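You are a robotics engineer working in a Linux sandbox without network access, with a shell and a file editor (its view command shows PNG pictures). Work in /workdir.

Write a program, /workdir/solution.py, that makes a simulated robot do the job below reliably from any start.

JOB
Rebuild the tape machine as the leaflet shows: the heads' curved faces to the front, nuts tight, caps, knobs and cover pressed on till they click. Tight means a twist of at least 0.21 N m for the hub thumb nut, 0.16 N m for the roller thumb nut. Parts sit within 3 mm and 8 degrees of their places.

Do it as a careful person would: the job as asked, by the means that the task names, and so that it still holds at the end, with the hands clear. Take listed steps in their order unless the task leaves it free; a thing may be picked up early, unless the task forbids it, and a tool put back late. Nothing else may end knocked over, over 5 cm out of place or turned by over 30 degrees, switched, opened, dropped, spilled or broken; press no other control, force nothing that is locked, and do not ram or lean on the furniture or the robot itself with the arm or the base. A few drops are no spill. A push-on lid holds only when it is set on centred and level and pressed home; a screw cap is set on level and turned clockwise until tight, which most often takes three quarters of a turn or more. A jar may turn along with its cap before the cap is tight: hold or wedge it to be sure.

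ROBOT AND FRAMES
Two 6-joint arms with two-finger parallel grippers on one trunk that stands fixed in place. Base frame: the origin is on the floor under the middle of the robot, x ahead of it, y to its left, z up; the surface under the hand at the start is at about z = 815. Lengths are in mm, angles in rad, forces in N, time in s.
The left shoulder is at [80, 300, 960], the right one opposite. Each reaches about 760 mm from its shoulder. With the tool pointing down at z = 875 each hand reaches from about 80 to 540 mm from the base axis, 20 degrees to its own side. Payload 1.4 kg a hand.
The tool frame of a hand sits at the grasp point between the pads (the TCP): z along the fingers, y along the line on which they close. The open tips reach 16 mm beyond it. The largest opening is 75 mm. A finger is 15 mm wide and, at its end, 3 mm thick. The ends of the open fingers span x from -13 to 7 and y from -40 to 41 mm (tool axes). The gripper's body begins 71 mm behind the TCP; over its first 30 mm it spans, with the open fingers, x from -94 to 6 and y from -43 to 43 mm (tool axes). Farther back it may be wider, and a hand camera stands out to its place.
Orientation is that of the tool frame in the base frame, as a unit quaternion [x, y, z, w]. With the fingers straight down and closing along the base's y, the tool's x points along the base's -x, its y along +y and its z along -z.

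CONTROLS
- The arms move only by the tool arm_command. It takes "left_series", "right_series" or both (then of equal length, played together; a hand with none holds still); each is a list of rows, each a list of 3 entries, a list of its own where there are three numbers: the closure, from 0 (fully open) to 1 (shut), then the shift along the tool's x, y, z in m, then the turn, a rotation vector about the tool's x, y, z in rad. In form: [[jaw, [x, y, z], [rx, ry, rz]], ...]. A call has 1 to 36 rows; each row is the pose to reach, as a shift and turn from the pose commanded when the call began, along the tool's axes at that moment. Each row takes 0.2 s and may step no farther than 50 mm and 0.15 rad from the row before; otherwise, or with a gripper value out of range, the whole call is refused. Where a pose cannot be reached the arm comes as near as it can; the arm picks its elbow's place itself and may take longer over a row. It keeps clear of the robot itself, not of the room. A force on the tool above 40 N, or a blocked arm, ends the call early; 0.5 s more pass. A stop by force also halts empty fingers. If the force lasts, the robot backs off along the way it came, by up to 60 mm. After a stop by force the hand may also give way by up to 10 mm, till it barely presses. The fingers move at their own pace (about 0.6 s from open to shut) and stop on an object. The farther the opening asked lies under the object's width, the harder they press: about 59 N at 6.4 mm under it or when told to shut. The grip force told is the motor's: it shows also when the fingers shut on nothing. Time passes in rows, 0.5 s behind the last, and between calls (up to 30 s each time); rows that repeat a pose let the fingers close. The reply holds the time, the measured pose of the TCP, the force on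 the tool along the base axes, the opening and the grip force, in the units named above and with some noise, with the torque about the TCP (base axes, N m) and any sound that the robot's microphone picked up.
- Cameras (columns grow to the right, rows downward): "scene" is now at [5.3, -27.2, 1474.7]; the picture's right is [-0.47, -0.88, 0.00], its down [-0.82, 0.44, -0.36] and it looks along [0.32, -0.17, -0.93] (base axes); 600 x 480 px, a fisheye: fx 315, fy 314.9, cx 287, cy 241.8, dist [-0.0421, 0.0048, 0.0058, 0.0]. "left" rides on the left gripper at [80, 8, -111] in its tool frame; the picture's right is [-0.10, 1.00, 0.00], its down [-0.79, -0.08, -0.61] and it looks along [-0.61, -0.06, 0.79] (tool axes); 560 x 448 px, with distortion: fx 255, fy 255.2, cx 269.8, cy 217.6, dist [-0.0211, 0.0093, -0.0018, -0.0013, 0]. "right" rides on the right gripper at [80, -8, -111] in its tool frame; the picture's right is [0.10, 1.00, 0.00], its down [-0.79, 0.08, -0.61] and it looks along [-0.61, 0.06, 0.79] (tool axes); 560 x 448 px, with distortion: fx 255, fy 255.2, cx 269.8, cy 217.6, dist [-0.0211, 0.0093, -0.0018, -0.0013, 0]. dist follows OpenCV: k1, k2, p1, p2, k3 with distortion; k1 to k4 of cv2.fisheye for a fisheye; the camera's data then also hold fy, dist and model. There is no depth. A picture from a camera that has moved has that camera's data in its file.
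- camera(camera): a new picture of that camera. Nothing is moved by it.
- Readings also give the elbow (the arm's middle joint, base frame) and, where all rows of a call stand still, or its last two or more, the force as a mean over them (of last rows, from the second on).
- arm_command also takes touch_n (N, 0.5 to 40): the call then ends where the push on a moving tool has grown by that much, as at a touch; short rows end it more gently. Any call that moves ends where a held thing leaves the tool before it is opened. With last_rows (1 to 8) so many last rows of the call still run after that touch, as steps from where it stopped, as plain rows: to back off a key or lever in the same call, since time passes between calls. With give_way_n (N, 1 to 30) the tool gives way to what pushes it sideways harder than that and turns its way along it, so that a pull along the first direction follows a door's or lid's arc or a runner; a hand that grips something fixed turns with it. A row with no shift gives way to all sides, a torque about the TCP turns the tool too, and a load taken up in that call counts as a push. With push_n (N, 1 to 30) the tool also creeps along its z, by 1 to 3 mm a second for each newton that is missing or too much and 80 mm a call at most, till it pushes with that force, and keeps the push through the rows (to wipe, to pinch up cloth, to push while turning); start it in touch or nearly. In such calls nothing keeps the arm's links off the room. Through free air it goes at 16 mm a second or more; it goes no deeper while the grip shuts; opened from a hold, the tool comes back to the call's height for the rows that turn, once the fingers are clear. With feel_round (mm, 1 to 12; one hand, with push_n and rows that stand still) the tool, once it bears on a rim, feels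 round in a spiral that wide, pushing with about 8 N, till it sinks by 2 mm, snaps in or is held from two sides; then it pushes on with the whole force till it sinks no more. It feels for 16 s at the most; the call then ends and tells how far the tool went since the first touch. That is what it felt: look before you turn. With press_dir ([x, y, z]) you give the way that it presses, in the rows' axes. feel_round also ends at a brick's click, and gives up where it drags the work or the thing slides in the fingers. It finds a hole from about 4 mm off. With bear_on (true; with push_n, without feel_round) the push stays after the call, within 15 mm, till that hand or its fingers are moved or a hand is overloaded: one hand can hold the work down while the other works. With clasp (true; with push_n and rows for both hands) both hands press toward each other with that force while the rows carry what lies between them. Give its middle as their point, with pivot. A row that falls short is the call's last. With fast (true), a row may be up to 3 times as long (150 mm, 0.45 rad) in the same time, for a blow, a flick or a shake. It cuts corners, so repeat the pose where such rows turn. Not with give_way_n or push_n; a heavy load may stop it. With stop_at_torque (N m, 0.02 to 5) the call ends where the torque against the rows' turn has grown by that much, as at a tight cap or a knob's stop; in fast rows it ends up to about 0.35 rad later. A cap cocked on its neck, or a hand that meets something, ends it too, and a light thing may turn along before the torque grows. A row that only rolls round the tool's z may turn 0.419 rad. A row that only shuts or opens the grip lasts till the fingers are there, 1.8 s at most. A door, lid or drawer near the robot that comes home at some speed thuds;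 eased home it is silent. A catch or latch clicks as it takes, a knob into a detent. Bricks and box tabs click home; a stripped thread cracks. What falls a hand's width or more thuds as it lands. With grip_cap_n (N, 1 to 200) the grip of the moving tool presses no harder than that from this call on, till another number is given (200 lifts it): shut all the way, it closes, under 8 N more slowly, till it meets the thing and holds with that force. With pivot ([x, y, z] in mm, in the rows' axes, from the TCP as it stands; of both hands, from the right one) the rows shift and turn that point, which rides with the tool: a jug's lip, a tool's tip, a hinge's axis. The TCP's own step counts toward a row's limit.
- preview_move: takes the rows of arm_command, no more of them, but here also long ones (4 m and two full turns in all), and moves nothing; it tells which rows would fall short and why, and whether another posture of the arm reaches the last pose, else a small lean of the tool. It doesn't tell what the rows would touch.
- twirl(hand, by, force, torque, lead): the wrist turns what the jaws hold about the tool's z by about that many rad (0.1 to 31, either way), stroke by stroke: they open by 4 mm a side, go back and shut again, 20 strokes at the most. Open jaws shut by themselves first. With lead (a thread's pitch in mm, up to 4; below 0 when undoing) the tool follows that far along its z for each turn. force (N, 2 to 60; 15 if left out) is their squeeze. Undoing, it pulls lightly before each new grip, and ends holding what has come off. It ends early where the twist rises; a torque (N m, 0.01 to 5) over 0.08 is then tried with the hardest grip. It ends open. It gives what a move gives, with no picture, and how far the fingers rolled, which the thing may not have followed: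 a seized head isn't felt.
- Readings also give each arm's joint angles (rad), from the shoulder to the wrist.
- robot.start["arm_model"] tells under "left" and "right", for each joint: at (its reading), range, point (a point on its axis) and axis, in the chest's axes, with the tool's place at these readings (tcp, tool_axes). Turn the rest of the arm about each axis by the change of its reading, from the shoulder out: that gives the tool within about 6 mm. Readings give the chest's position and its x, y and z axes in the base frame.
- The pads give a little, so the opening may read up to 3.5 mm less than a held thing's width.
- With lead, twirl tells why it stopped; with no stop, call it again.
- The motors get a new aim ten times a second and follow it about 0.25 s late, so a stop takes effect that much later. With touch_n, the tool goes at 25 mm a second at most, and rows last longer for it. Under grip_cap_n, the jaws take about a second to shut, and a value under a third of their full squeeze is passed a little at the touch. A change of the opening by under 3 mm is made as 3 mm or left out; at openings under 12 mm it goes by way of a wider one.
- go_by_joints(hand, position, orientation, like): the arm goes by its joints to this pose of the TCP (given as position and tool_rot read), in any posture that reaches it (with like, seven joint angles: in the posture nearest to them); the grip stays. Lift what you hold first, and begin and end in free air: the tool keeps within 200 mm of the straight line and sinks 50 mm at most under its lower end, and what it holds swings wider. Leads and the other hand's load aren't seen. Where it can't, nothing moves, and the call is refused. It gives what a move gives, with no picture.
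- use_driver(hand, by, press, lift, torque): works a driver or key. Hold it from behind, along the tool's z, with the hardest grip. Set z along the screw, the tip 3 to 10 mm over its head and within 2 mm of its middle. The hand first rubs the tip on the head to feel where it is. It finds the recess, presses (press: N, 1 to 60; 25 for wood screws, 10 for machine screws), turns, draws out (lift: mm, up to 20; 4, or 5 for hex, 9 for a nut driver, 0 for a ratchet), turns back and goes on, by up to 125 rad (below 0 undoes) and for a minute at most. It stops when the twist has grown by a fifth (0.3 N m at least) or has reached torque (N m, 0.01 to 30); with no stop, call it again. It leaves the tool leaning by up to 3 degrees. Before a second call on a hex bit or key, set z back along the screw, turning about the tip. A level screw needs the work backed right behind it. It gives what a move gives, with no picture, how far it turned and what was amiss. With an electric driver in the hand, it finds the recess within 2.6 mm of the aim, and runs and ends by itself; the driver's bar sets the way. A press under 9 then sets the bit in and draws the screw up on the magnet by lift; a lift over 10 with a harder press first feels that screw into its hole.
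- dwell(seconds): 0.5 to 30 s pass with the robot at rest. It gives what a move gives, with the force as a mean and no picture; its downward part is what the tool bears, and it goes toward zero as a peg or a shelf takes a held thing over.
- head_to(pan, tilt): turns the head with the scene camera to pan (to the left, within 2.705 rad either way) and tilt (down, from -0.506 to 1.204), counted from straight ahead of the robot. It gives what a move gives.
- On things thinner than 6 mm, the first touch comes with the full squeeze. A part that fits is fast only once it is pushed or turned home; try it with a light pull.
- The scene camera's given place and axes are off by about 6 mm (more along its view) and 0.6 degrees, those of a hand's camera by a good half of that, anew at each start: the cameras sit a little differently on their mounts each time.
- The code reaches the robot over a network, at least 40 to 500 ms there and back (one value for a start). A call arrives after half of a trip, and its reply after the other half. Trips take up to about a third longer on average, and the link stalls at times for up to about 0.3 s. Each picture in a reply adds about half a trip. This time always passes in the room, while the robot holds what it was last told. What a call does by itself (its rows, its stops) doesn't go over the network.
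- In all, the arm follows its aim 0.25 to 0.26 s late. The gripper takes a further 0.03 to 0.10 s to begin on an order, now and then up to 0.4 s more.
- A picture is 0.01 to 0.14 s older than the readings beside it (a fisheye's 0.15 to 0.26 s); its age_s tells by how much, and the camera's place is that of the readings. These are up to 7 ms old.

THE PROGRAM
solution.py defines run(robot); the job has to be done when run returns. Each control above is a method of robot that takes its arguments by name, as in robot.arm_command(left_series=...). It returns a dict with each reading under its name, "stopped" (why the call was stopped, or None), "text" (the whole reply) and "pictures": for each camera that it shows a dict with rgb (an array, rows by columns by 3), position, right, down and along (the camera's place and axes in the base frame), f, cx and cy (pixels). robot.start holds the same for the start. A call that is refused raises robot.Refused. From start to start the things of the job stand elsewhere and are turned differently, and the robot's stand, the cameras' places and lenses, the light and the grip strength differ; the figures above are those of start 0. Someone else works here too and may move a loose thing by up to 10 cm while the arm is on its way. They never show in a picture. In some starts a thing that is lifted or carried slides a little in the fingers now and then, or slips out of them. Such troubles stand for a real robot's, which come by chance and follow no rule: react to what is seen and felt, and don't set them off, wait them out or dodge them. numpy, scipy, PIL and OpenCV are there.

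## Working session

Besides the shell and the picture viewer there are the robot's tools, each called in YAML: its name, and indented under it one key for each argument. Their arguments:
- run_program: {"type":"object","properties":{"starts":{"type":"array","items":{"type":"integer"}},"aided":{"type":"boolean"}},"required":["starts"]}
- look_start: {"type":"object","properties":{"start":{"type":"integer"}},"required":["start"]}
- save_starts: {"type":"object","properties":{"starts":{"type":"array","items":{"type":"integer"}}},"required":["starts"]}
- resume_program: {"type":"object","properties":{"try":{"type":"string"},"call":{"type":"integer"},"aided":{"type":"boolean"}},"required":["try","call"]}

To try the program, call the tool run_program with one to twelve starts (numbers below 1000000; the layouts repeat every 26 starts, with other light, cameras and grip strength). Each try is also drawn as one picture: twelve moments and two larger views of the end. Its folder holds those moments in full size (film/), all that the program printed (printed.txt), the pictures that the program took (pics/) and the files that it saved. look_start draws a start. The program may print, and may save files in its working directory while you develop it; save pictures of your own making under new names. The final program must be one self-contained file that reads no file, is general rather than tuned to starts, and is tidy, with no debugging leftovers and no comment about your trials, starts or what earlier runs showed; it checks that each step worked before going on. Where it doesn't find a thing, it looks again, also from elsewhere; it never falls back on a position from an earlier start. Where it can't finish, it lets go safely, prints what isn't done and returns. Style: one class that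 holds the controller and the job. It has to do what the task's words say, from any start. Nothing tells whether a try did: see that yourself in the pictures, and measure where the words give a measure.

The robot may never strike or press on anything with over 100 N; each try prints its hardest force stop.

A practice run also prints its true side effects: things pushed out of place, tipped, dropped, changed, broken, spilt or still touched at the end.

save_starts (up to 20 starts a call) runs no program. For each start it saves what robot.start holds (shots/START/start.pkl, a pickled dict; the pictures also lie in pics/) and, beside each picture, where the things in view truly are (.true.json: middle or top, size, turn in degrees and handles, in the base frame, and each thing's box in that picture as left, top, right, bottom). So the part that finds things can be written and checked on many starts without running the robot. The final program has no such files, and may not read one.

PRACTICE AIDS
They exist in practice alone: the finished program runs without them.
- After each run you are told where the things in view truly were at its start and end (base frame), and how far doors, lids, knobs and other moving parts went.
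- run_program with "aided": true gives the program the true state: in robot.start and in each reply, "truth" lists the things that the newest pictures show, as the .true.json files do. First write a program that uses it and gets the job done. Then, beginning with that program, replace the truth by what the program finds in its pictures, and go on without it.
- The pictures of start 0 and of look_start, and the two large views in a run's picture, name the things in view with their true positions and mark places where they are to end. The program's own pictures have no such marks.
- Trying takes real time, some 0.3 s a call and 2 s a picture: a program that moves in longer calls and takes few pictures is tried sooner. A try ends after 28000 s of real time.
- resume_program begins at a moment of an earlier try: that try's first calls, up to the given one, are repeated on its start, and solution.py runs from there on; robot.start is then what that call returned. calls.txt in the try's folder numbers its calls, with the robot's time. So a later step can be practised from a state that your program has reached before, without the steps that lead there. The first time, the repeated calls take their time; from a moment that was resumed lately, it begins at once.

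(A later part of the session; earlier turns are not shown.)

```bash
cd /workdir; ls dev dev/src; wc -l dev/src/*
```

```text
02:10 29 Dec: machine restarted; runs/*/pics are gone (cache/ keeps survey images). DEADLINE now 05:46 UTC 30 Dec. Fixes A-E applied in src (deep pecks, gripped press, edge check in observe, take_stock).
dev:
a.txt
aid.py
b.txt
build.py
c.py
cache
cam.py
det0.pkl
det1.pkl
e1.py
e2.py
e3.py
e4.py
e5.py
e6.py
e7.py
e8.py
ed.py
fake.py
fk
harness.py
kin.py
layouts.pkl
lib.py
m.png
m1.png
mont.py
o.sh
ov.py
p.py
pecks.pkl
show.py
simplan.py
src
src_023
src_v1
t1.py
t10.py
t11.py
t12.py
t13.py
t14.py
t15.py
t16.py
t17.py
t18.py
t19.py
t2.py
t20.py
t21.py
t22.py
t23.py
t24.py
t25.py
t26.py
t27.py
t28.py
t3.py
t30.py
t31.py
t32.py
t33.py
t34.py
t35.py
t36.py
t37.py
t38.py
t39.py
t4.py
t40.py
t41.py
t42.py
t43.py
t44.py
t45.py
t46.py
t47.py
t48.py
t49.py
t5.py
t6.py
t7.py
t8.py
t9.py
tones.pkl
track.py
truth.py
views.py

dev/src:
10_head.py
20_geom.py
30_cam.py
40_models.py
45_find.py
50_class.py
55_see.py
60_plan.py
70_act.py
80_job.py
   128 dev/src/10_head.py
   154 dev/src/20_geom.py
   171 dev/src/30_cam.py
   222 dev/src/40_models.py
   202 dev/src/45_find.py
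   280 dev/src/50_class.py
   155 dev/src/55_see.py
   180 dev/src/60_plan.py
   379 dev/src/70_act.py
   115 dev/src/80_job.py
  1986 total
```

```bash
cd /workdir/dev; cat src/10_head* src/20_geom* src/30_cam*
```

```text
"""Rebuild the tape machine as its leaflet shows.

Everything is worked out in the deck's frame: origin in the middle of the top panel, x to the back, y to the left,
z up, lengths in mm.  The cameras find their own poses from the deck's edges; those poses calibrate the arms, and the
same pictures tell where a part stands or how it sits in the fingers.
"""
from contextlib import suppress

import cv2
import numpy as np
from scipy.ndimage import gaussian_filter, gaussian_filter1d
from scipy.spatial import cKDTree
from scipy.spatial.transform import Rotation


class Record:
    """A bundle of named values."""

    def __init__(self, **values):
        vars(self).update(values)


HANDS = ("left", "right")
UP = np.array([0.0, 0.0, 1.0])

# The machine.
PANEL_HEIGHT = 815.0
TABLE = -75.0
DECK_HALF = np.array([125.0, 200.0])
DECK_CORNERS = np.array([(x, y, 0.0) for x in (-125, 0, 125) for y in (-200, 0, 200)])
SPINDLES, GUIDES, SHAFTS = ((55, 115), (55, -115)), ((-45, 155), (-45, -155)), ((-98, 125), (-98, 70))
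CAPSTAN, PINCH_POST = (-28, -88), (-66, -94)
POSTS = [  # places, radius, height
    (SPINDLES, 4, 52), (GUIDES, 4, 30), (SHAFTS, 3, 15), ([CAPSTAN], 4, 26), ([PINCH_POST], 4, 32),
    ([(-40, y) for y in (-40, -28, -6, 6, 28, 40)], 2.5, 13)]


def round_kind(name, paints, fit, *outline, grip=None, floor=0.0, torque=0.0, pitch=0.0):
    """A turned part.  Its outline runs from foot to top, as (radius, height, 1 where a crease shows)."""
    radius, height = np.max(outline, 0)[:2]
    profile = np.array([(0, 0, 0), *outline, (outline[-1][0], height - 3, 0) if outline[-1][0] < 5 else (0, height, 0)], float)
    return Record(name=name, paints=paints, fit=fit, profile=profile, box=None, radius=float(radius), height=float(height),
                  grip=grip or 2.0 * radius, floor=floor, torque=torque, pitch=pitch)


def box_kind(name, paints, fit, deep, wide, height):
    return Record(name=name, paints=paints, fit=fit, box=(deep, wide), radius=np.hypot(deep, wide), height=height, floor=0.0)


# Its parts.  A head has its curved face toward its own -x.
KINDS = {kind.name: kind for kind in (
    box_kind("erase head", ("red", "red shade", "steel"), "loose", 11.5, 12, 23),
    box_kind("record head", ("blue", "blue shade", "steel"), "loose", 11.5, 12, 23),
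    box_kind("playback head", ("green", "green shade", "steel"), "loose", 11.5, 12, 23),
    box_kind("head cover", ("cream", "cream shade", "cream"), "click", 20.5, 53.5, 34),
    round_kind("pinch roller", ("black", "black shade", "steel"), "loose",
               (16, 0, 0), (18, 2, 0), (18, 18, 0), (16, 20, 0), (9.3, 20, 1), (4.2, 20, 1)),
    round_kind("capstan sleeve", ("brass", "brass shade"), "loose",
               (7.6, 0, 0), (8, 0.4, 0), (8, 23.6, 0), (7.6, 24, 0), (4.05, 24, 1)),
    round_kind("roller thumb nut", ("brass", "brass shade"), "screw",
               (8, 0, 0), (8, 4.5, 0), (12.6, 4.5, 0), (13, 4.9, 0), (13, 14.8, 0), (11.8, 16, 0), (4.05, 16, 1),
               floor=3.5, torque=0.16, pitch=1.4),
    round_kind("guide roller", ("white", "white shade"), "loose",
               (14, 0, 0), (14, 4, 1), (12.35, 5.5, 0), (12.35, 14.5, 0), (14, 16, 0), (14, 20, 1), (4.1, 20, 1)),
    round_kind("roller cap", ("yellow", "yellow shade"), "click", (9.7, 0, 0), (10, 0.3, 0), (10, 12.5, 0), (8.8, 14, 0)),
    round_kind("reel table", ("black", "steel shade"), "loose",
               (27, 0, 0), (28, 1, 0), (28, 12.3, 0), (25.8, 12.3, 1), (25.8, 14, 0)),
    round_kind("hub adaptor", ("orange", "orange shade"), "loose",
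               (24, 0, 0), (24, 3.5, 1), (19, 3.5, 1), (19, 22.6, 1), (16, 26, 1), (4.05, 26, 1), grip=38.0, floor=4.0),
    round_kind("hub thumb nut", ("black", "black shade"), "screw",
               (9, 0, 0), (9, 4.6, 0), (15.5, 4.6, 0), (16, 5.1, 0), (16, 14.5, 0), (14.5, 16, 0), (4.1, 16, 1),
               floor=3.5, torque=0.21, pitch=1.2),
    round_kind("level knob", ("steel", "black shade"), "click", (11.5, 0, 0), (12, 0.5, 0), (12, 17.5, 0), (10.55, 20, 1)))}
PAINTS = {  # brightness, redness and greenness against the table's, and the spread of each
    "black": (-0.9, 0.48, -0.04, 0.35, 0.12, 0.04), "black shade": (-1.25, 0.15, -0.03, 0.45, 0.2, 0.04),
    "blue": (0, -0.25, -0.07, 0.2, 0.15, 0.04), "blue shade": (-0.9, -0.5, -0.05, 0.3, 0.2, 0.04),
    "brass": (-0.16, 1.3, 0.12, 0.3, 0.4, 0.1), "brass shade": (-0.75, 0.8, 0.14, 0.3, 0.45, 0.1),
    "cream": (0.6, 0.57, -0.02, 0.15, 0.08, 0.03), "cream shade": (0.03, 0.57, -0.01, 0.3, 0.12, 0.03),
    "green": (-0.1, 0.33, 0.36, 0.2, 0.12, 0.12), "green shade": (-0.9, 0, 0.3, 0.3, 0.2, 0.12),
    "orange": (0.04, 1.55, 0.04, 0.2, 0.35, 0.06), "orange shade": (-0.5, 1.9, 0.03, 0.3, 0.4, 0.08),
    "red": (-0.13, 1.3, -0.41, 0.2, 0.3, 0.12), "red shade": (-0.85, 1.05, -0.48, 0.3, 0.35, 0.15),
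    "steel": (0.2, 0.49, -0.04, 0.28, 0.12, 0.03), "steel shade": (-0.45, 0.15, -0.03, 0.35, 0.2, 0.03),
    "white": (0.58, 0.43, -0.05, 0.15, 0.08, 0.03), "white shade": (0.2, 0.43, -0.05, 0.3, 0.1, 0.03),
    "yellow": (0.25, 1.2, 0.23, 0.15, 0.35, 0.08), "yellow shade": (-0.15, 1.25, 0.26, 0.25, 0.4, 0.1)}
BARE_TABLE, ANY_PAINT = (-0.05, 0, 0, 0.2, 0.05, 0.02), (-0.2, 0.5, 0, 0.7, 0.6, 0.15)
LEAFLET_STEPS = [  # what goes where, and at which height its foot comes to rest
    ("erase head", [(-43, 34)], 4), ("record head", [(-43, 0)], 4), ("playback head", [(-43, -34)], 4),
    ("pinch roller", [PINCH_POST], 0), ("capstan sleeve", [CAPSTAN], 0), ("roller thumb nut", [PINCH_POST], 20),
    ("head cover", [(-40, 0)], 0), ("guide roller", GUIDES, 0), ("roller cap", GUIDES, 21), ("reel table", SPINDLES, 0),
    ("hub adaptor", SPINDLES, 14), ("hub thumb nut", SPINDLES, 40), ("level knob", SHAFTS, 2)]
COUNTS = {name: len(places) for name, places, _ in LEAFLET_STEPS}

# The arms.
FULL_OPENING = 75.0
BODY = [[0, 0, 0, 155, 426, 0, 800, 855], [66, 300, 0, 0, 0, 49, 855, 1010], [66, -300, 0, 0, 0, 49, 855, 1010]]
BODY_GUARDS = np.array([(84, 0, -123, 23), (-50, 0, -140, 39)] + [   # balls on the hand that the robot keeps off its body
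    (x, side * y, z, radius) for side in (1, -1) for x, y, z, radius in ((-3, 37, 0, 23), (-5, 49, -54, 26), (-83, 49, -61, 25))])
CAMERA_MOUNTS = {"left": (80.2, 8.2, -110.2, -0.4958, -0.5474, 1.6025),
                 "right": (80.2, -8.2, -110.2, -0.5332, -0.4838, 1.4165)}
ARM_ERRORS = np.r_[[12.0] * 3, [0.03] * 3,               # shoulder's place and turn
                   [0.03] * 6,                           # joint zeros
                   [0.006] * 4,                          # sag under the arm's weight
                   [2.5] * 3, [0.005] * 3,               # camera on its mount
                   [0.7] * 3]                            # link lengths
HEADINGS = np.arange(-24, 24) * np.pi / 24
PITCHES = np.arange(-6, 11) / 10
STYLES = sorted((  # ways to grip: leaning sideways, off the middle, high up, with little room round the part, coming in aslant
    Record(lean=lean, shift=shift, shallow=shallow, spare=spare, slant=slant,
           cost=12 * abs(lean) + 3.5 * abs(shift) ** 1.5 + 3 * shallow + (spare < 10) + 0.5 * slant)
    for lean in (0, 0.1, -0.1, 0.2, -0.2, 0.3, -0.3, 0.42, -0.42) for shift in (0, 0.5, -0.5, 1, -1) for shallow in (False, True)
    for spare, slant in ((14, 0), (7, 0), (7, 0.8))), key=lambda style: style.cost)
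STRAIGHTEST_ELBOW = 0.25
JOINT_STIFFNESS = np.array([80.0, 80.0, 80.0, 10.0, 10.0, 10.0])   # N m per rad
DITHER = np.array([0.005, 0.009, -0.011, 0.008, 0.006, 0.006])
CLIMB_STEPS = np.array([(7 * np.cos(slope) * np.cos(way), 7 * np.cos(slope) * np.sin(way), 7 * np.sin(slope), *turn)
                        for turn in [(0, 0, 0), *np.eye(3) * 0.04, *np.eye(3) * -0.04]
                        for slope, count in ((np.pi / 2, 1), (0.9, 8), (0.05, 8)) for way in np.arange(count) * np.pi / 4])
SEARCH_SPOTS = np.stack(np.meshgrid(*[np.linspace(-8, 8, 65)] * 2, indexing="ij"), -1)
NEIGHBOURS = np.array([(x, y, 0.0) for x in (0, -1, 1) for y in (0, -1, 1)])
SIZE_DOUBT = 0.008
LEAST_GAP = 1.5
SPOOL_RADIUS = 89.0
SUNK_IN = 2.4
PECK_DEPTH = 14.0
ARC_STEP = 0.05
RELAY_COST = 6.0
JOINT_PLAY = np.array([0.0012, 0.0008, 0.0008, 0.0015, 0.0015, 0.002])


# ---------------------------------------------------------------------------------------------------------- geometry

def unit(v):
    return v / (np.linalg.norm(v, axis=-1, keepdims=True) + 1e-12)


def wrap(angle):
    return (angle + np.pi) % (2 * np.pi) - np.pi


def vectors(*coordinates):
    return np.stack(np.broadcast_arrays(*coordinates), -1).astype(float)


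def about(axis, angle):
    """Rotation matrices about the x (0), y (1) or z (2) axis."""
    angle = np.asarray(angle, float)
    matrix = np.zeros(angle.shape + (3, 3))
    i, j = (axis + 1) % 3, (axis + 2) % 3
    matrix[..., axis, axis] = 1
    matrix[..., i, i] = matrix[..., j, j] = np.cos(angle)
    matrix[..., j, i], matrix[..., i, j] = np.sin(angle), -np.sin(angle)
    return matrix


def pose(place=(0, 0, 0), axes=np.eye(3)):
    place, axes = np.asarray(place, float), np.asarray(axes, float)
    matrix = np.zeros(np.broadcast_shapes(place.shape[:-1], axes.shape[:-2]) + (4, 4))
    matrix[..., :3, :3], matrix[..., :3, 3], matrix[..., 3, 3] = axes, place, 1
    return matrix


def inverse(frame):
    axes = np.swapaxes(frame[..., :3, :3], -1, -2)
    return pose(-(axes @ frame[..., :3, 3:])[..., 0], axes)


def carried(frame, points):
    """Points given in a frame, in the coordinates that the frame itself is given in."""
    return points @ np.swapaxes(frame[..., :3, :3], -1, -2) + frame[..., None, :3, 3]


def raised(frame, height):
    return pose(np.multiply.outer(height, UP)) @ frame


def from_twist(twist):
    twist = np.asarray(twist, float)
    axes = Rotation.from_rotvec(twist[..., 3:].reshape(-1, 3)).as_matrix()
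    return pose(twist[..., :3], axes.reshape(twist.shape[:-1] + (3, 3)))


def to_twist(frame):
    turn = Rotation.from_matrix(frame[..., :3, :3].reshape(-1, 3, 3)).as_rotvec() if frame.size else np.zeros(0)
    return np.concatenate([frame[..., :3, 3], turn.reshape(frame.shape[:-2] + (3,))], -1)


def between(first, last, shares):
    """Poses on the straight way from one pose to another."""
    return first @ from_twist(np.multiply.outer(shares, to_twist(inverse(first) @ last)))


def tool_axes(heading, pitch):
    """Fingers down, then tipped by pitch toward heading; they close on a level line."""
    return about(2, heading) @ about(1, np.pi - np.asarray(pitch))


def heading_of(frame):
    return np.arctan2(frame[..., 1, 0], frame[..., 0, 0])


def circle(count):
    angle = np.arange(count) * 2 * np.pi / count
    return vectors(np.cos(angle), np.sin(angle), 0)


# -------------------------------------------------------------------------------------------------------- kinematics
# An arm's angles are: swing, shoulder, elbow, wrist pitch, wrist yaw, roll.

def arm_frames(arm, angles, stretch=np.zeros(3)):
    """The tool's pose, and the places of shoulder, elbow and the two wrist joints, in the base frame."""
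    swing = about(2, angles[..., 0])
    slopes = np.cumsum(angles[..., 1:4], -1)
    joints = [arm.foot + swing[..., 0] * arm.shoulder]
    for i, sense in enumerate((1, 1, -1)):
        link = swing @ about(1, slopes[..., i])
        joints.append(joints[-1] + link[..., 2] * sense * (arm.links[i] + stretch[..., i, None]))
    axes = link @ about(0, angles[..., 4]) @ about(2, angles[..., 5]) @ about(1, np.pi)
    return pose(joints[-1] + axes @ arm.hand_offset, axes), np.stack(joints, -2)


def arm_angles(arm, tool):
    """The angles that bring the tool to a pose, or as near as the stretched arm gets."""
    wrist = tool[..., :3, 3] - tool[..., :3, :3] @ arm.hand_offset - arm.foot
    swing = np.arctan2(wrist[..., 1], wrist[..., 0])
    axes = about(2, -swing) @ tool[..., :3, :3] @ about(1, np.pi)
    slope = np.arctan2(axes[..., 0, 2], axes[..., 2, 2])
    upper, fore, last = arm.links
    out = np.hypot(wrist[..., 0], wrist[..., 1]) - arm.shoulder + last * np.sin(slope)
    high = wrist[..., 2] + last * np.cos(slope)
    elbow = np.arccos(np.clip((out ** 2 + high ** 2 - upper ** 2 - fore ** 2) / (2 * upper * fore), -1, 1))
    shoulder = np.arctan2(out, high) - np.arctan2(fore * np.sin(elbow), upper + fore * np.cos(elbow))
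    return np.stack([swing, shoulder, elbow, slope - shoulder - elbow, -np.arcsin(np.clip(axes[..., 1, 2], -1, 1)),
                     np.arctan2(axes[..., 1, 0], axes[..., 1, 1])], -1)


def angle_errors(angles, errors):
    """How far the joints truly stand from their readings: zero offsets, and sag by the levers of the arm's weight."""
    upper, fore, wrist = np.moveaxis(np.sin(np.cumsum(angles[..., 1:4], -1)), -1, 0)
    at_wrist = -2.0 * wrist
    at_elbow = at_wrist + 4.5 * fore
    at_yaw = -np.sin(angles[..., 4]) * np.sqrt(1 - wrist ** 2)
    return errors[..., 6:12] + vectors(0, errors[..., 12] * 0.4 * (at_elbow + 8 * upper - 8),
                                       errors[..., 13] * 0.6 * (at_elbow - 4), errors[..., 14] * at_wrist,
                                       errors[..., 15] * at_yaw, 0)


def arm_base(arm, errors):
    return arm.base @ pose(arm.foot) @ from_twist(errors[..., :6]) @ pose(-arm.foot)


def true_tool(arm, angles, errors=None):
    """The tool's pose in the deck's frame when the joints read these angles."""
    errors = arm.errors if errors is None else errors
    return arm_base(arm, errors) @ arm_frames(arm, angles + angle_errors(angles, errors), errors[..., 22:25])[0]


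def true_mount(arm, errors):
    return pose(errors[..., :3]) @ arm.mount @ from_twist(errors * (0, 0, 0, 1, 1, 1))


def angles_for(arm, tool):
    """The joint readings at which the tool truly has this pose."""
    model = Record(**{**vars(arm), "links": arm.links + arm.errors[22:25]})
    true = arm_angles(model, inverse(arm_base(arm, arm.errors)) @ tool)
    return true - angle_errors(true - angle_errors(true, arm.errors), arm.errors)


def joint_room(arm, angles):
    """How far the nearest joint is from the end of its range.  A stretched elbow counts by the reach that it has left."""
    return np.minimum(np.minimum(angles - arm.limits[0], arm.limits[1] - angles).min(-1),
                      0.8 * (angles[..., 2] ** 2 - STRAIGHTEST_ELBOW ** 2))


def within_reach(arm, angles):
    bent = np.maximum(STRAIGHTEST_ELBOW - angles[..., 2:3], 0)
    return np.clip(angles + bent * (0, -0.49, 1, -0.51, 0, 0), *arm.limits)


def body_room(arm, angles):
    """How far the hand is from where the robot would hold it off its own body."""
    guards = carried(arm_frames(arm, angles)[0], BODY_GUARDS[:, :3])
    return (distances(guards, BODY, 70) - BODY_GUARDS[:, 3]).min(-1)

# ----------------------------------------------------------------------------------------------------------- cameras

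def pixels(view, points):
    """Where points given in the camera's own frame appear in its picture."""
    x, y, z = np.moveaxis(points, -1, 0)
    k = view.distortion
    if view.fisheye:
        radius = np.hypot(x, y) + 1e-9
        angle = np.arctan2(radius, z)
        scale = angle * np.polyval([k[3], k[2], k[1], k[0], 1], angle ** 2) / radius
        return np.stack([x * scale, y * scale], -1) * view.focal + view.centre
    depth = np.maximum(z, np.hypot(x, y) / 3 + 1e-9)
    x, y = x / depth, y / depth
    r2 = x * x + y * y
    scale = 1 + r2 * (k[0] + r2 * (k[1] + r2 * k[4]))
    return np.stack([x * scale + 2 * k[2] * x * y + k[3] * (r2 + 2 * x * x),
                     y * scale + 2 * k[3] * x * y + k[2] * (r2 + 2 * y * y)], -1) * view.focal + view.centre


def project(view, points):
    return pixels(view, (points - view.pose[:3, 3]) @ view.pose[:3, :3])


def sample(image, spots):
    flat = spots.reshape(-1, 2).astype(np.float32)
    rows = np.resize(flat, (len(flat) // 512 + 1, 512, 2))
    values = cv2.remap(image, rows, None, cv2.INTER_LINEAR, borderMode=cv2.BORDER_CONSTANT)
    return values.reshape(-1, *image.shape[2:])[:len(flat)].reshape(spots.shape[:-1] + image.shape[2:])


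def in_sight(view, points, hidden=None):
    spots = np.round(project(view, points)).astype(int)
    rows, columns = view.image.shape[:2]
    inside = (spots > 3).all(-1) & (spots < (columns - 4, rows - 4)).all(-1)
    hidden = view.hidden if hidden is None else hidden
    return inside & (hidden[np.clip(spots[..., 1], 0, rows - 1), np.clip(spots[..., 0], 0, columns - 1)] == 0)


def outlines(view, bodies, margin=0):
    """A mask of what convex bodies, each given by its corners, cover in the picture."""
    mask = np.zeros(view.image.shape[:2], np.uint8)
    for corners in bodies:
        if ((corners - view.pose[:3, 3]) @ view.pose[:3, 2]).max() > 0:
            hull = cv2.convexHull(np.round(project(view, corners) * 8).astype(np.int32))
            cv2.fillConvexPoly(mask, hull, 1, shift=3)
    return cv2.dilate(mask, cv2.getStructuringElement(cv2.MORPH_ELLIPSE, (2 * margin + 1,) * 2))


def plan_grid(low, high, step, height):
    return vectors(np.arange(low[0], high[0], step)[:, None], np.arange(low[1], high[1], step)[None], height)


# ------------------------------------------------------------------------------------------------------ edge fitting
# An edge sample is a row of: place (3), direction along the edge (3), direction to its outer side (3), the weights of
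# red, green and blue in what rises toward that side (3; all 0: any change of colour), and 1 for a thin dark line.

def edge_samples(places, along, outward, colour=(0, 0, 0), line=0):
    columns = [np.broadcast_to(np.asarray(c, float), np.shape(places)) for c in (places, along, outward, colour)]
    return np.column_stack(columns + [np.full(len(places), line)])


def straight_edge(first, last, count, outward, colour=(0, 0, 0)):
    first, last = np.array(first, float), np.array(last, float)
    return edge_samples(first + np.outer((np.arange(count) + 0.5) / count, last - first), unit(last - first),
                        outward, colour)


def deck_edges(eye):
    """The edges of the deck that are seen from a place, sampled the more closely the nearer they are."""
    red, blue, grey, cool = (1, 0, 0), (0, 0, 1), np.array([0.3, 0.5, 0.2]), (-1, 0, 1)
    edges = [straight_edge((124.3, -182, 0), (124.3, 182, 0), 180, (-1, 0, 0), red),
             straight_edge((-124.7, -182, 0), (-124.7, 182, 0), 180, (1, 0, 0), red)]
    blocks = [(-40.1, 0, 16.93, 49.94, 0, 3.56, blue)]
    for side in (1, -1):
        blocks += [(59.9, side * 29.94, 17.24, 27.27, 0, 3.69, grey), (59.96, side * 29.94, 15.15, 25.2, 2.71, 2.71, -grey)]
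        for y, near, far, count, sense, colour in ((187.52, 0, 1.44, 120, -1, blue), (199.64, 1.44, TABLE + 5, 60, 1, cool)):
            z = near if side * eye[1] < y else far
            edges.append(straight_edge((-120, side * y, z), (120, side * y, z), count, (0, side * sense, 0), colour))
        ring = circle(120)
        edges.append(edge_samples(ring * 35.83 + (55, side * 115, 0), np.cross(ring, UP), ring, grey, 1))
    for x, y, deep, wide, foot, top, colour in blocks:
        for side in (1, -1):
            z = foot if side * (eye[0] - x) > deep else top
            edges.append(straight_edge((x + side * deep, y - wide + 2.5, z), (x + side * deep, y + wide - 2.5, z),
                                       int(wide / 0.8), (side, 0, 0), colour))
            z = foot if side * (eye[1] - y) > wide else top
            edges.append(straight_edge((x - deep + 2.5, y + side * wide, z), (x + deep - 2.5, y + side * wide, z),
                                       int(deep / 0.7), (0, side, 0), colour))
    edges = np.vstack(edges)
    return edges[np.arange(len(edges)) % np.clip(np.round(np.linalg.norm(edges[:, :3] - eye, axis=1) / 75), 1, 3) == 0]


def edges_in_picture(view, edges, frame):
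    """The samples' pixels and outward normals, for edges given in a frame."""
    spots, ahead, outside = (project(view, carried(frame, edges[:, :3] + step))
                             for step in (0, 0.3 * edges[:, 3:6], 0.3 * edges[:, 6:9]))
    normals = unit(ahead - spots)[:, ::-1] * (-1, 1)
    return spots, normals * np.where(((outside - spots) * normals).sum(1) < 0, -1, 1)[:, None]


def seek_edges(view, edges, spots, normals, reach):
    """Along each normal: how far off the edge lies, in pixels, and how strong it is."""
    steps = np.arange(-reach - 3, reach + 3.01, 0.5)
    lines = spots[:, None] + steps[:, None] * normals[:, None]
    across = (normals[:, ::-1] * (-1, 1))[:, None]
    profile = sum(sample(view.image, lines + k * across) for k in (-1, 0, 1)) / 3
    level = gaussian_filter1d(profile.mean(2), 5, axis=1) + 15
    slope = gaussian_filter1d(profile, 1.4, axis=1, order=1) * 6
    colour = edges[:, None, 9:12]
    response = np.where(colour.any(2), (slope * colour).sum(2), np.sqrt((slope ** 2).mean(2)))
    groove = gaussian_filter1d((profile * colour).sum(2), 1.6, axis=1, order=2) * 60
    response, steps = (np.where(edges[:, 12:] > 0, groove, response) / level)[:, 5:-5], steps[6:-6]
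    before, here, after = response[:, :-2], response[:, 1:-1], response[:, 2:]
    peak = (here >= before) & (here > after)
    best = np.argmax(np.where(peak, np.minimum(here, 0.5) * np.exp(-(steps / reach) ** 2), -1), 1)
    before, here, after, peak = (a[np.arange(len(best)), best] for a in (before, here, after, peak))
    return steps[best] + 0.25 * np.clip((before - after) / np.minimum(before - 2 * here + after, -1e-6), -1, 1), here * peak


def fit_edges(view, edges_for, frame_for, spread, start=None, hidden=None, reaches=(8, 5, 3, 2)):
    """Fit parameters, expected at 0 with a covariance of spread, so that a body's edges lie on those in the picture.

    frame_for gives the body's pose for parameters; edges_for gives its edges for the camera's place in its frame.
    """
    prior = np.linalg.inv(spread)
    values = np.zeros(len(prior)) if start is None else np.array(start, float)
    nudges = np.sqrt(np.diag(spread)) * 1e-3
    fit = Record(values=values, spread=spread, hits=0, seen=0, share=0.0, information=0 * prior)
    for reach in reaches:
        frame = frame_for(values)
        edges = edges_for((inverse(frame) @ view.pose)[:3, 3])
        edges = edges[in_sight(view, carried(frame, edges[:, :3]), hidden)]
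        if len(edges) < 8:
            return fit
        spots, normals = edges_in_picture(view, edges, frame)
        offsets, strengths = seek_edges(view, edges, spots, normals, reach)
        found = spots + offsets[:, None] * normals
        for _ in range(4):
            trials = values + np.vstack([0 * nudges, np.diag(nudges)])
            misses = ((found - project(view, carried(frame_for(trials), edges[:, :3]))) * normals).sum(-1)
            slopes = (misses[0] - misses[1:]) / nudges[:, None]
            weights = (strengths > 0.1) / (1 + (misses[0] / max(0.6, reach / 2 - 0.5)) ** 2) ** 2 / 0.6 ** 2
            information = (slopes * weights) @ slopes.T
            values = values + np.linalg.solve(information + prior, slopes @ (weights * misses[0]) - prior @ values)
    hits = int(((np.abs(misses[0]) < 1) & (strengths > 0.1)).sum())
    return Record(values=values, spread=np.linalg.inv(information + prior), hits=hits, seen=len(edges),
                  share=hits / len(edges), information=information)


def search_edges(view, edges, frame_for, spread):
    """A first guess for fit_edges when the body may be far from where it is expected."""
    edges = edges[(edges[:, 12] == 0) & in_sight(view, carried(frame_for(np.zeros(len(spread))), edges[:, :3]), 0 * view.hidden)]
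    best = np.zeros((1, len(spread)))
    if len(edges) < 8:
        return best[0]
    edges = edges[::1 + len(edges) // 200]
    normals = edges_in_picture(view, edges, frame_for(best[0]))[1]
    random = np.random.default_rng(0)
    for blur, scale, count, kept in ((4, 1.1, 4000, 30), (3, 0.4, 2500, 15), (2, 0.2, 1500, 5), (1.3, 0.08, 800, 1)):
        image = cv2.GaussianBlur(view.image, (0, 0), blur)
        gain = (view.hidden == 0)[..., None] * blur * 0.3 / (image.mean(2, keepdims=True) + 15)
        trials = best[random.integers(len(best), size=count)]
        trials = trials + scale * random.normal(size=trials.shape) @ np.linalg.cholesky(spread).T
        spots = project(view, carried(frame_for(trials), edges[:, :3]))
        right, down = ((sample((cv2.Sobel(image, -1, *order) * gain).astype(np.float32), spots) * edges[:, 9:12]).sum(2)
                       for order in ((1, 0), (0, 1)))
        match = right * normals[:, 0] + down * normals[:, 1] - 1.5 * np.abs(right * normals[:, 1] - down * normals[:, 0])
        best = trials[np.argsort(-np.clip(match, 0, 0.6).sum(1))[:kept]]
    return best[0]
```

```bash
cd /workdir/dev; cat src/40_models*
```

```text
# ------------------------------------------------------------------------------------------------------------ solids
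# A solid is an upright box with rounded corners: x, y, yaw, half depth, half width, corner radius, foot, top.

def block(x, y, deep, wide, foot, top, yaw=0.0):
    return [x, y, yaw, deep, wide, 0, foot, top]


def cylinder(x, y, radius, foot, top):
    return [x, y, 0, 0, 0, radius, foot, top]


def distances(points, solids, most=20.0):
    """How far points are from the nearest solid, up to a limit; below 0 inside."""
    x, y, z = points.reshape(-1, 3).T.copy()
    nearest = np.full(len(x), float(most))
    for cx, cy, yaw, deep, wide, radius, foot, top in solids:
        reach = np.hypot(deep, wide) + radius + most
        near = np.flatnonzero((z < top + most) & (np.abs(x - cx) < reach) & (np.abs(y - cy) < reach))
        if len(near):
            dx, dy = x[near] - cx, y[near] - cy
            along = np.abs(dx * np.cos(yaw) + dy * np.sin(yaw)) - deep
            across = np.abs(dy * np.cos(yaw) - dx * np.sin(yaw)) - wide
            gap = corner_distance(corner_distance(along, across) - radius, np.maximum(foot - z[near], z[near] - top))
            nearest[near] = np.minimum(nearest[near], gap)
    return nearest.reshape(points.shape[:-1])


def corner_distance(first, second):
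    return np.hypot(np.maximum(first, 0), np.maximum(second, 0)) + np.minimum(np.maximum(first, second), 0)


def first_hits(origins, directions, solids, margin=0.0):
    """How far rays run before they enter one of the solids, each taken as a box."""
    origins, directions = np.broadcast_arrays(origins, directions)
    nearest = np.full(origins.shape[:-1], np.inf)
    for x, y, yaw, deep, wide, radius, foot, top in solids:
        axes, half = about(2, yaw), np.array([deep + 0.9 * radius, wide + 0.9 * radius, (top - foot) / 2]) + margin
        pace = 1 / (directions @ axes + 1e-12)
        middle, spread = (((x, y, (foot + top) / 2) - origins) @ axes) * pace, half * np.abs(pace)
        enter, leave = (middle - spread).max(-1), (middle + spread).min(-1)
        nearest = np.where((enter < leave) & (leave > 0), np.minimum(nearest, enter), nearest)
    return nearest


def unblocked(points, eye, solids, margin=0.5, slack=3.0):
    """Whether points are seen from a place.  What lies within the slack in front of a point doesn't count."""
    return first_hits(eye, unit(points - eye), solids, margin) > np.linalg.norm(points - eye, axis=-1) - slack


def machine_solids():
    """The case, its keys, the head plate, the meters, the tabs that fix it to the table, and the posts."""
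    return ([block(0, 0, 125, 200, TABLE, 1), block(-126, -93, 5, 63, -36, -24), block(-40, 0, 17, 50, 0, 4),
             block(60, 0, 17.5, 57.5, 0, 4)] + [block(130, y, 11, 16, TABLE, TABLE + 4) for y in (120, -120)]
            + [cylinder(*place, radius, 0, height) for places, radius, height in POSTS for place in places])


def part_solids(kind, frame):
    x, y, z = frame[:3, 3]
    if kind.box:
        return [block(x, y, *kind.box, z, z + kind.height, heading_of(frame))]
    return [cylinder(x, y, kind.radius, z, z + kind.height)]


def part_hull(kind):
    """Points round a part's foot and top."""
    if kind.box:
        steps = np.linspace(-1, 1, 11)
        rim = np.vstack([vectors(*pair, 0) for s in (1, -1) for pair in ((steps, s), (s, steps))]) * (*kind.box, 0)
    else:
        rim = circle(20) * kind.radius
    return np.vstack([rim, rim + kind.height * UP])


# ------------------------------------------------------------------------------------------------------------- parts

def swollen(frame, kind, share):
    """A part's pose, with its size changed about its middle: outlines never show a size quite truly."""
    share = np.asarray(share)[..., None]
    return frame @ pose(-share * UP * kind.height / 2, (1 + share[..., None]) * np.eye(3))


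def new_part(kind, frame):
    """A thing that has been seen.  Its votes tell how well each kind has fitted it."""
    return Record(kind=kind, pose=frame, in_hand=None, seat=None, seated=False, moves=0, votes=np.zeros(len(KINDS)), sharpness=0.0)


def head_front(across):
    """The x of a head's curved face."""
    return -11.5 + 6 * np.abs(across / 11.5) ** 2.4


def prism_edges(corners, creases, height, eye, step):
    """The edges of an upright prism, its corners given clockwise, that are seen from a place."""
    edges, following = [], np.roll(corners, -1, 0)
    outward = unit(np.cross(UP, following - corners))
    facing = ((eye - corners) * outward).sum(1) > 0
    for first, last, normal, crease, seen, seen_before in zip(corners, following, outward, creases, facing, np.roll(facing, 1)):
        count = max(1, round(np.linalg.norm(last - first) / step))
        edges += [straight_edge(first + z * UP, last + z * UP, count, normal) for z in (height, 0)[:1 + seen]]
        if seen != seen_before or (seen and crease):
            edges.append(straight_edge(first, first + height * UP, round(height / step), unit(first)))
    return edges


def part_edges(kind, eye):
    """The edges of a part that are seen from a place in its own frame."""
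    if not kind.box:
        return turned_edges(kind.profile, eye)
    corners = vectors([1, 1, -1, -1], [1, -1, -1, 1], 0) * (*kind.box, 0)
    if kind.name == "head cover":
        return np.vstack(prism_edges(corners, [True] * 4, kind.height, eye, 4))
    across = np.linspace(-12, 12, 9)
    corners = np.vstack([corners[:2], vectors(np.minimum(head_front(across), -5.5), across, 0)])
    return np.vstack(prism_edges(corners, np.abs(corners[:, 1]) == 12, kind.height, eye, 2)
                     + [straight_edge((-5.5, -11, kind.height), (-5.5, 11, kind.height), 11, (-1, 0, 0))])


def turned_edges(profile, eye):
    """The outline and the creases of a turned part that are seen from a place."""
    radii, heights, creases = profile.T
    normals, edges = unit(np.c_[np.diff(heights), -np.diff(radii)]), []
    for i in range(1, len(profile) - 1):
        ring = circle(int(radii[i] * 2.2) + 10)
        below, above = ((ring @ eye - radii[i]) * out + (eye[2] - heights[i]) * up > 0 for out, up in normals[i - 1:i + 1])
        ring = ring[(below != above) | (below & (creases[i] > 0))]
        edges.append(edge_samples(ring * radii[i] + heights[i] * UP, np.cross(ring, UP), ring))
        for sense in (1, -1) if radii[i] == radii[i + 1] and heights[i + 1] > heights[i] + 2 else ():
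            out = about(2, sense * np.arccos(min(1, radii[i] / np.hypot(*eye[:2])))) @ unit(eye * (1, 1, 0))
            edges.append(straight_edge(out * radii[i] + heights[i] * UP, out * radii[i] + heights[i + 1] * UP,
                                       int((heights[i + 1] - heights[i]) / 2), out))
    edges, outer = np.vstack(edges), slice(1, np.argmax(heights) + 1)
    rays = edges[:, None, :3] + unit(eye - edges[:, :3])[:, None] * np.arange(1.0, 50)[:, None]
    girth = np.interp(rays[..., 2], (heights + 1e-6 * np.arange(len(heights)))[outer], radii[outer], 0, 0)
    return edges[(np.hypot(rays[..., 0], rays[..., 1]) > girth - 0.15).all(1)]


# ----------------------------------------------------------------------------------------------------------- gripper

FINGER = np.array([  # along the tool's z: the x of the finger's sloping edge, and its thickness
    (12.2, -8.65, 2.5), (5.2, -15.1, 3.74), (-1.8, -20.4, 5.0), (-11.8, -26.55, 6.74), (-21.8, -33.1, 10.8), (-41.8, -58, 19.2),
    (-52, -95, 27), (-60, -95, 32), (-75, -95, 32)])
FINGER_FLAT = 6.65
FINGER_TIP = 15.2


def finger_edges(opening):
    """The fingers' outlines as the hand's own camera sees them."""
    edges, (z, x, thick), grey = [], FINGER.T, (0.33, 0.33, 0.33)
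    for side in (1, -1):
        pad = opening / 2 + 0.5
        for points, outward in ((vectors(x, side * pad, z)[:5], -side), (vectors(FINGER_FLAT, side * (pad + thick), z)[:6], side)):
            edges += [straight_edge(a, b, 6, (0, outward, 0), grey) for a, b in zip(points, points[1:])]
    return np.vstack(edges)


def gripper_bodies(opening):
    """Convex pieces that cover the gripper in its camera's picture."""
    bodies = [np.array([(x, y, z) for x in (-97, 9) for y in (-48, 48) for z in (-60, -150)], float)]
    for side in (1, -1):
        layers = [[(x, side * (opening / 2 + y), z + 3 * (z > 10)) for x in (slope, FINGER_FLAT) for y in (0, thick + 1)]
                  for z, slope, thick in FINGER]
        bodies += [np.array(upper + lower) for upper, lower in zip(layers, layers[1:])]
    return bodies


def finger_points():
    """Points on the shut fingers, each with the side (1 or -1) that it opens to."""
    points = []
    for z in (FINGER_TIP, 10, 5, 0, -6, -12, -20, -29, -40, -52, -62, -74):
        slope, thick = (np.interp(-z, -FINGER[:, 0], FINGER[:, i]) for i in (1, 2))
        points += [(x, side * y, z, side) for side in (1, -1) for x in np.linspace(slope, FINGER_FLAT, 5 if z > -10 else 7)
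                   for y in ((0, thick) if x in (slope, FINGER_FLAT) or z > 0 else (thick,))]
    return np.array(points, float)


FINGER_POINTS = finger_points()
HAND_BALLS = np.array([(x, y, z, 14) for x in np.linspace(-83, -6, 5) for y in np.linspace(-32, 32, 4) for z in (-76, -94)]
                      + [(-44, 0, z, 36) for z in (-125, -160, -195)]
                      + [(80, 0, -115, 20), (55, 0, -118, 14), (30, 0, -118, 14)], float)


def grip_width(kind, heading=0.0):
    """How wide a part is between pads that close across a heading in its frame."""
    if not kind.box:
        return np.full(np.shape(heading), kind.grip)
    (deep, wide), cos, sin = kind.box, np.abs(np.cos(heading)) + 1e-9, np.abs(np.sin(heading)) + 1e-9
    return 2 * np.minimum(deep * sin + wide * cos, np.minimum((deep + 10 * cos) / sin, (wide + 10 * sin) / cos))


def holds(kind, heading, pitch, style):
    """Tool poses in a part's frame, their ways out, the widths gripped, and whether both pads get hold of it."""
    width, lean = grip_width(kind, heading), abs(style.lean)
    lowest = kind.floor + 2 + (style.spare / 2 + 2.5) * np.sin(lean)
    highest = kind.height - (5 + width * np.sin(lean)) / np.cos(lean)
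    usual = max(3.0, kind.height - 18.0)
    tips = np.maximum(highest if style.shallow else np.minimum(usual - width * np.sin(lean), highest), lowest)
    leaning = about(2, heading) @ about(0, style.lean)
    above_tips = FINGER_TIP * np.cos(pitch) + np.maximum(FINGER_FLAT * np.sin(pitch), FINGER[0, 1] * np.sin(pitch))
    place = vectors(style.shift * (3 + 0.35 * kind.radius) - 1 - 7 * pitch, (tips + kind.height) / 2 * np.sin(style.lean),
                    width / 2 * np.sin(lean) + tips * np.cos(lean) + above_tips)
    out = vectors(-style.slant * np.tan(pitch), 0, 1) * (kind.height + 12 - tips)[..., None]
    place, out = ((leaning @ vector[..., None])[..., 0] for vector in (place, out))
    return (pose(place, leaning @ about(1, np.pi - pitch)), out,
            width * np.cos(lean) + (kind.height - tips) * np.sin(lean), highest >= lowest)


def entry_height(seat):
    """How far above its seat a part's foot comes clear of what it is set over."""
    if np.abs(seat[:2, 3] - (-40, 0)).max() < 1 and seat[2, 3] == 0:
        return 28.0
    return max(height for places, _, height in POSTS for place in places if np.hypot(*(seat[:2, 3] - place)) < 8) - seat[2, 3]


def top_level(touches):
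    """The height of the touches that have not sunk in."""
    heights = np.array(touches)[:, 2]
    return np.median(heights[heights > heights.max() - SUNK_IN])


class Trouble(Exception):
    """A step did not go as it should."""
```

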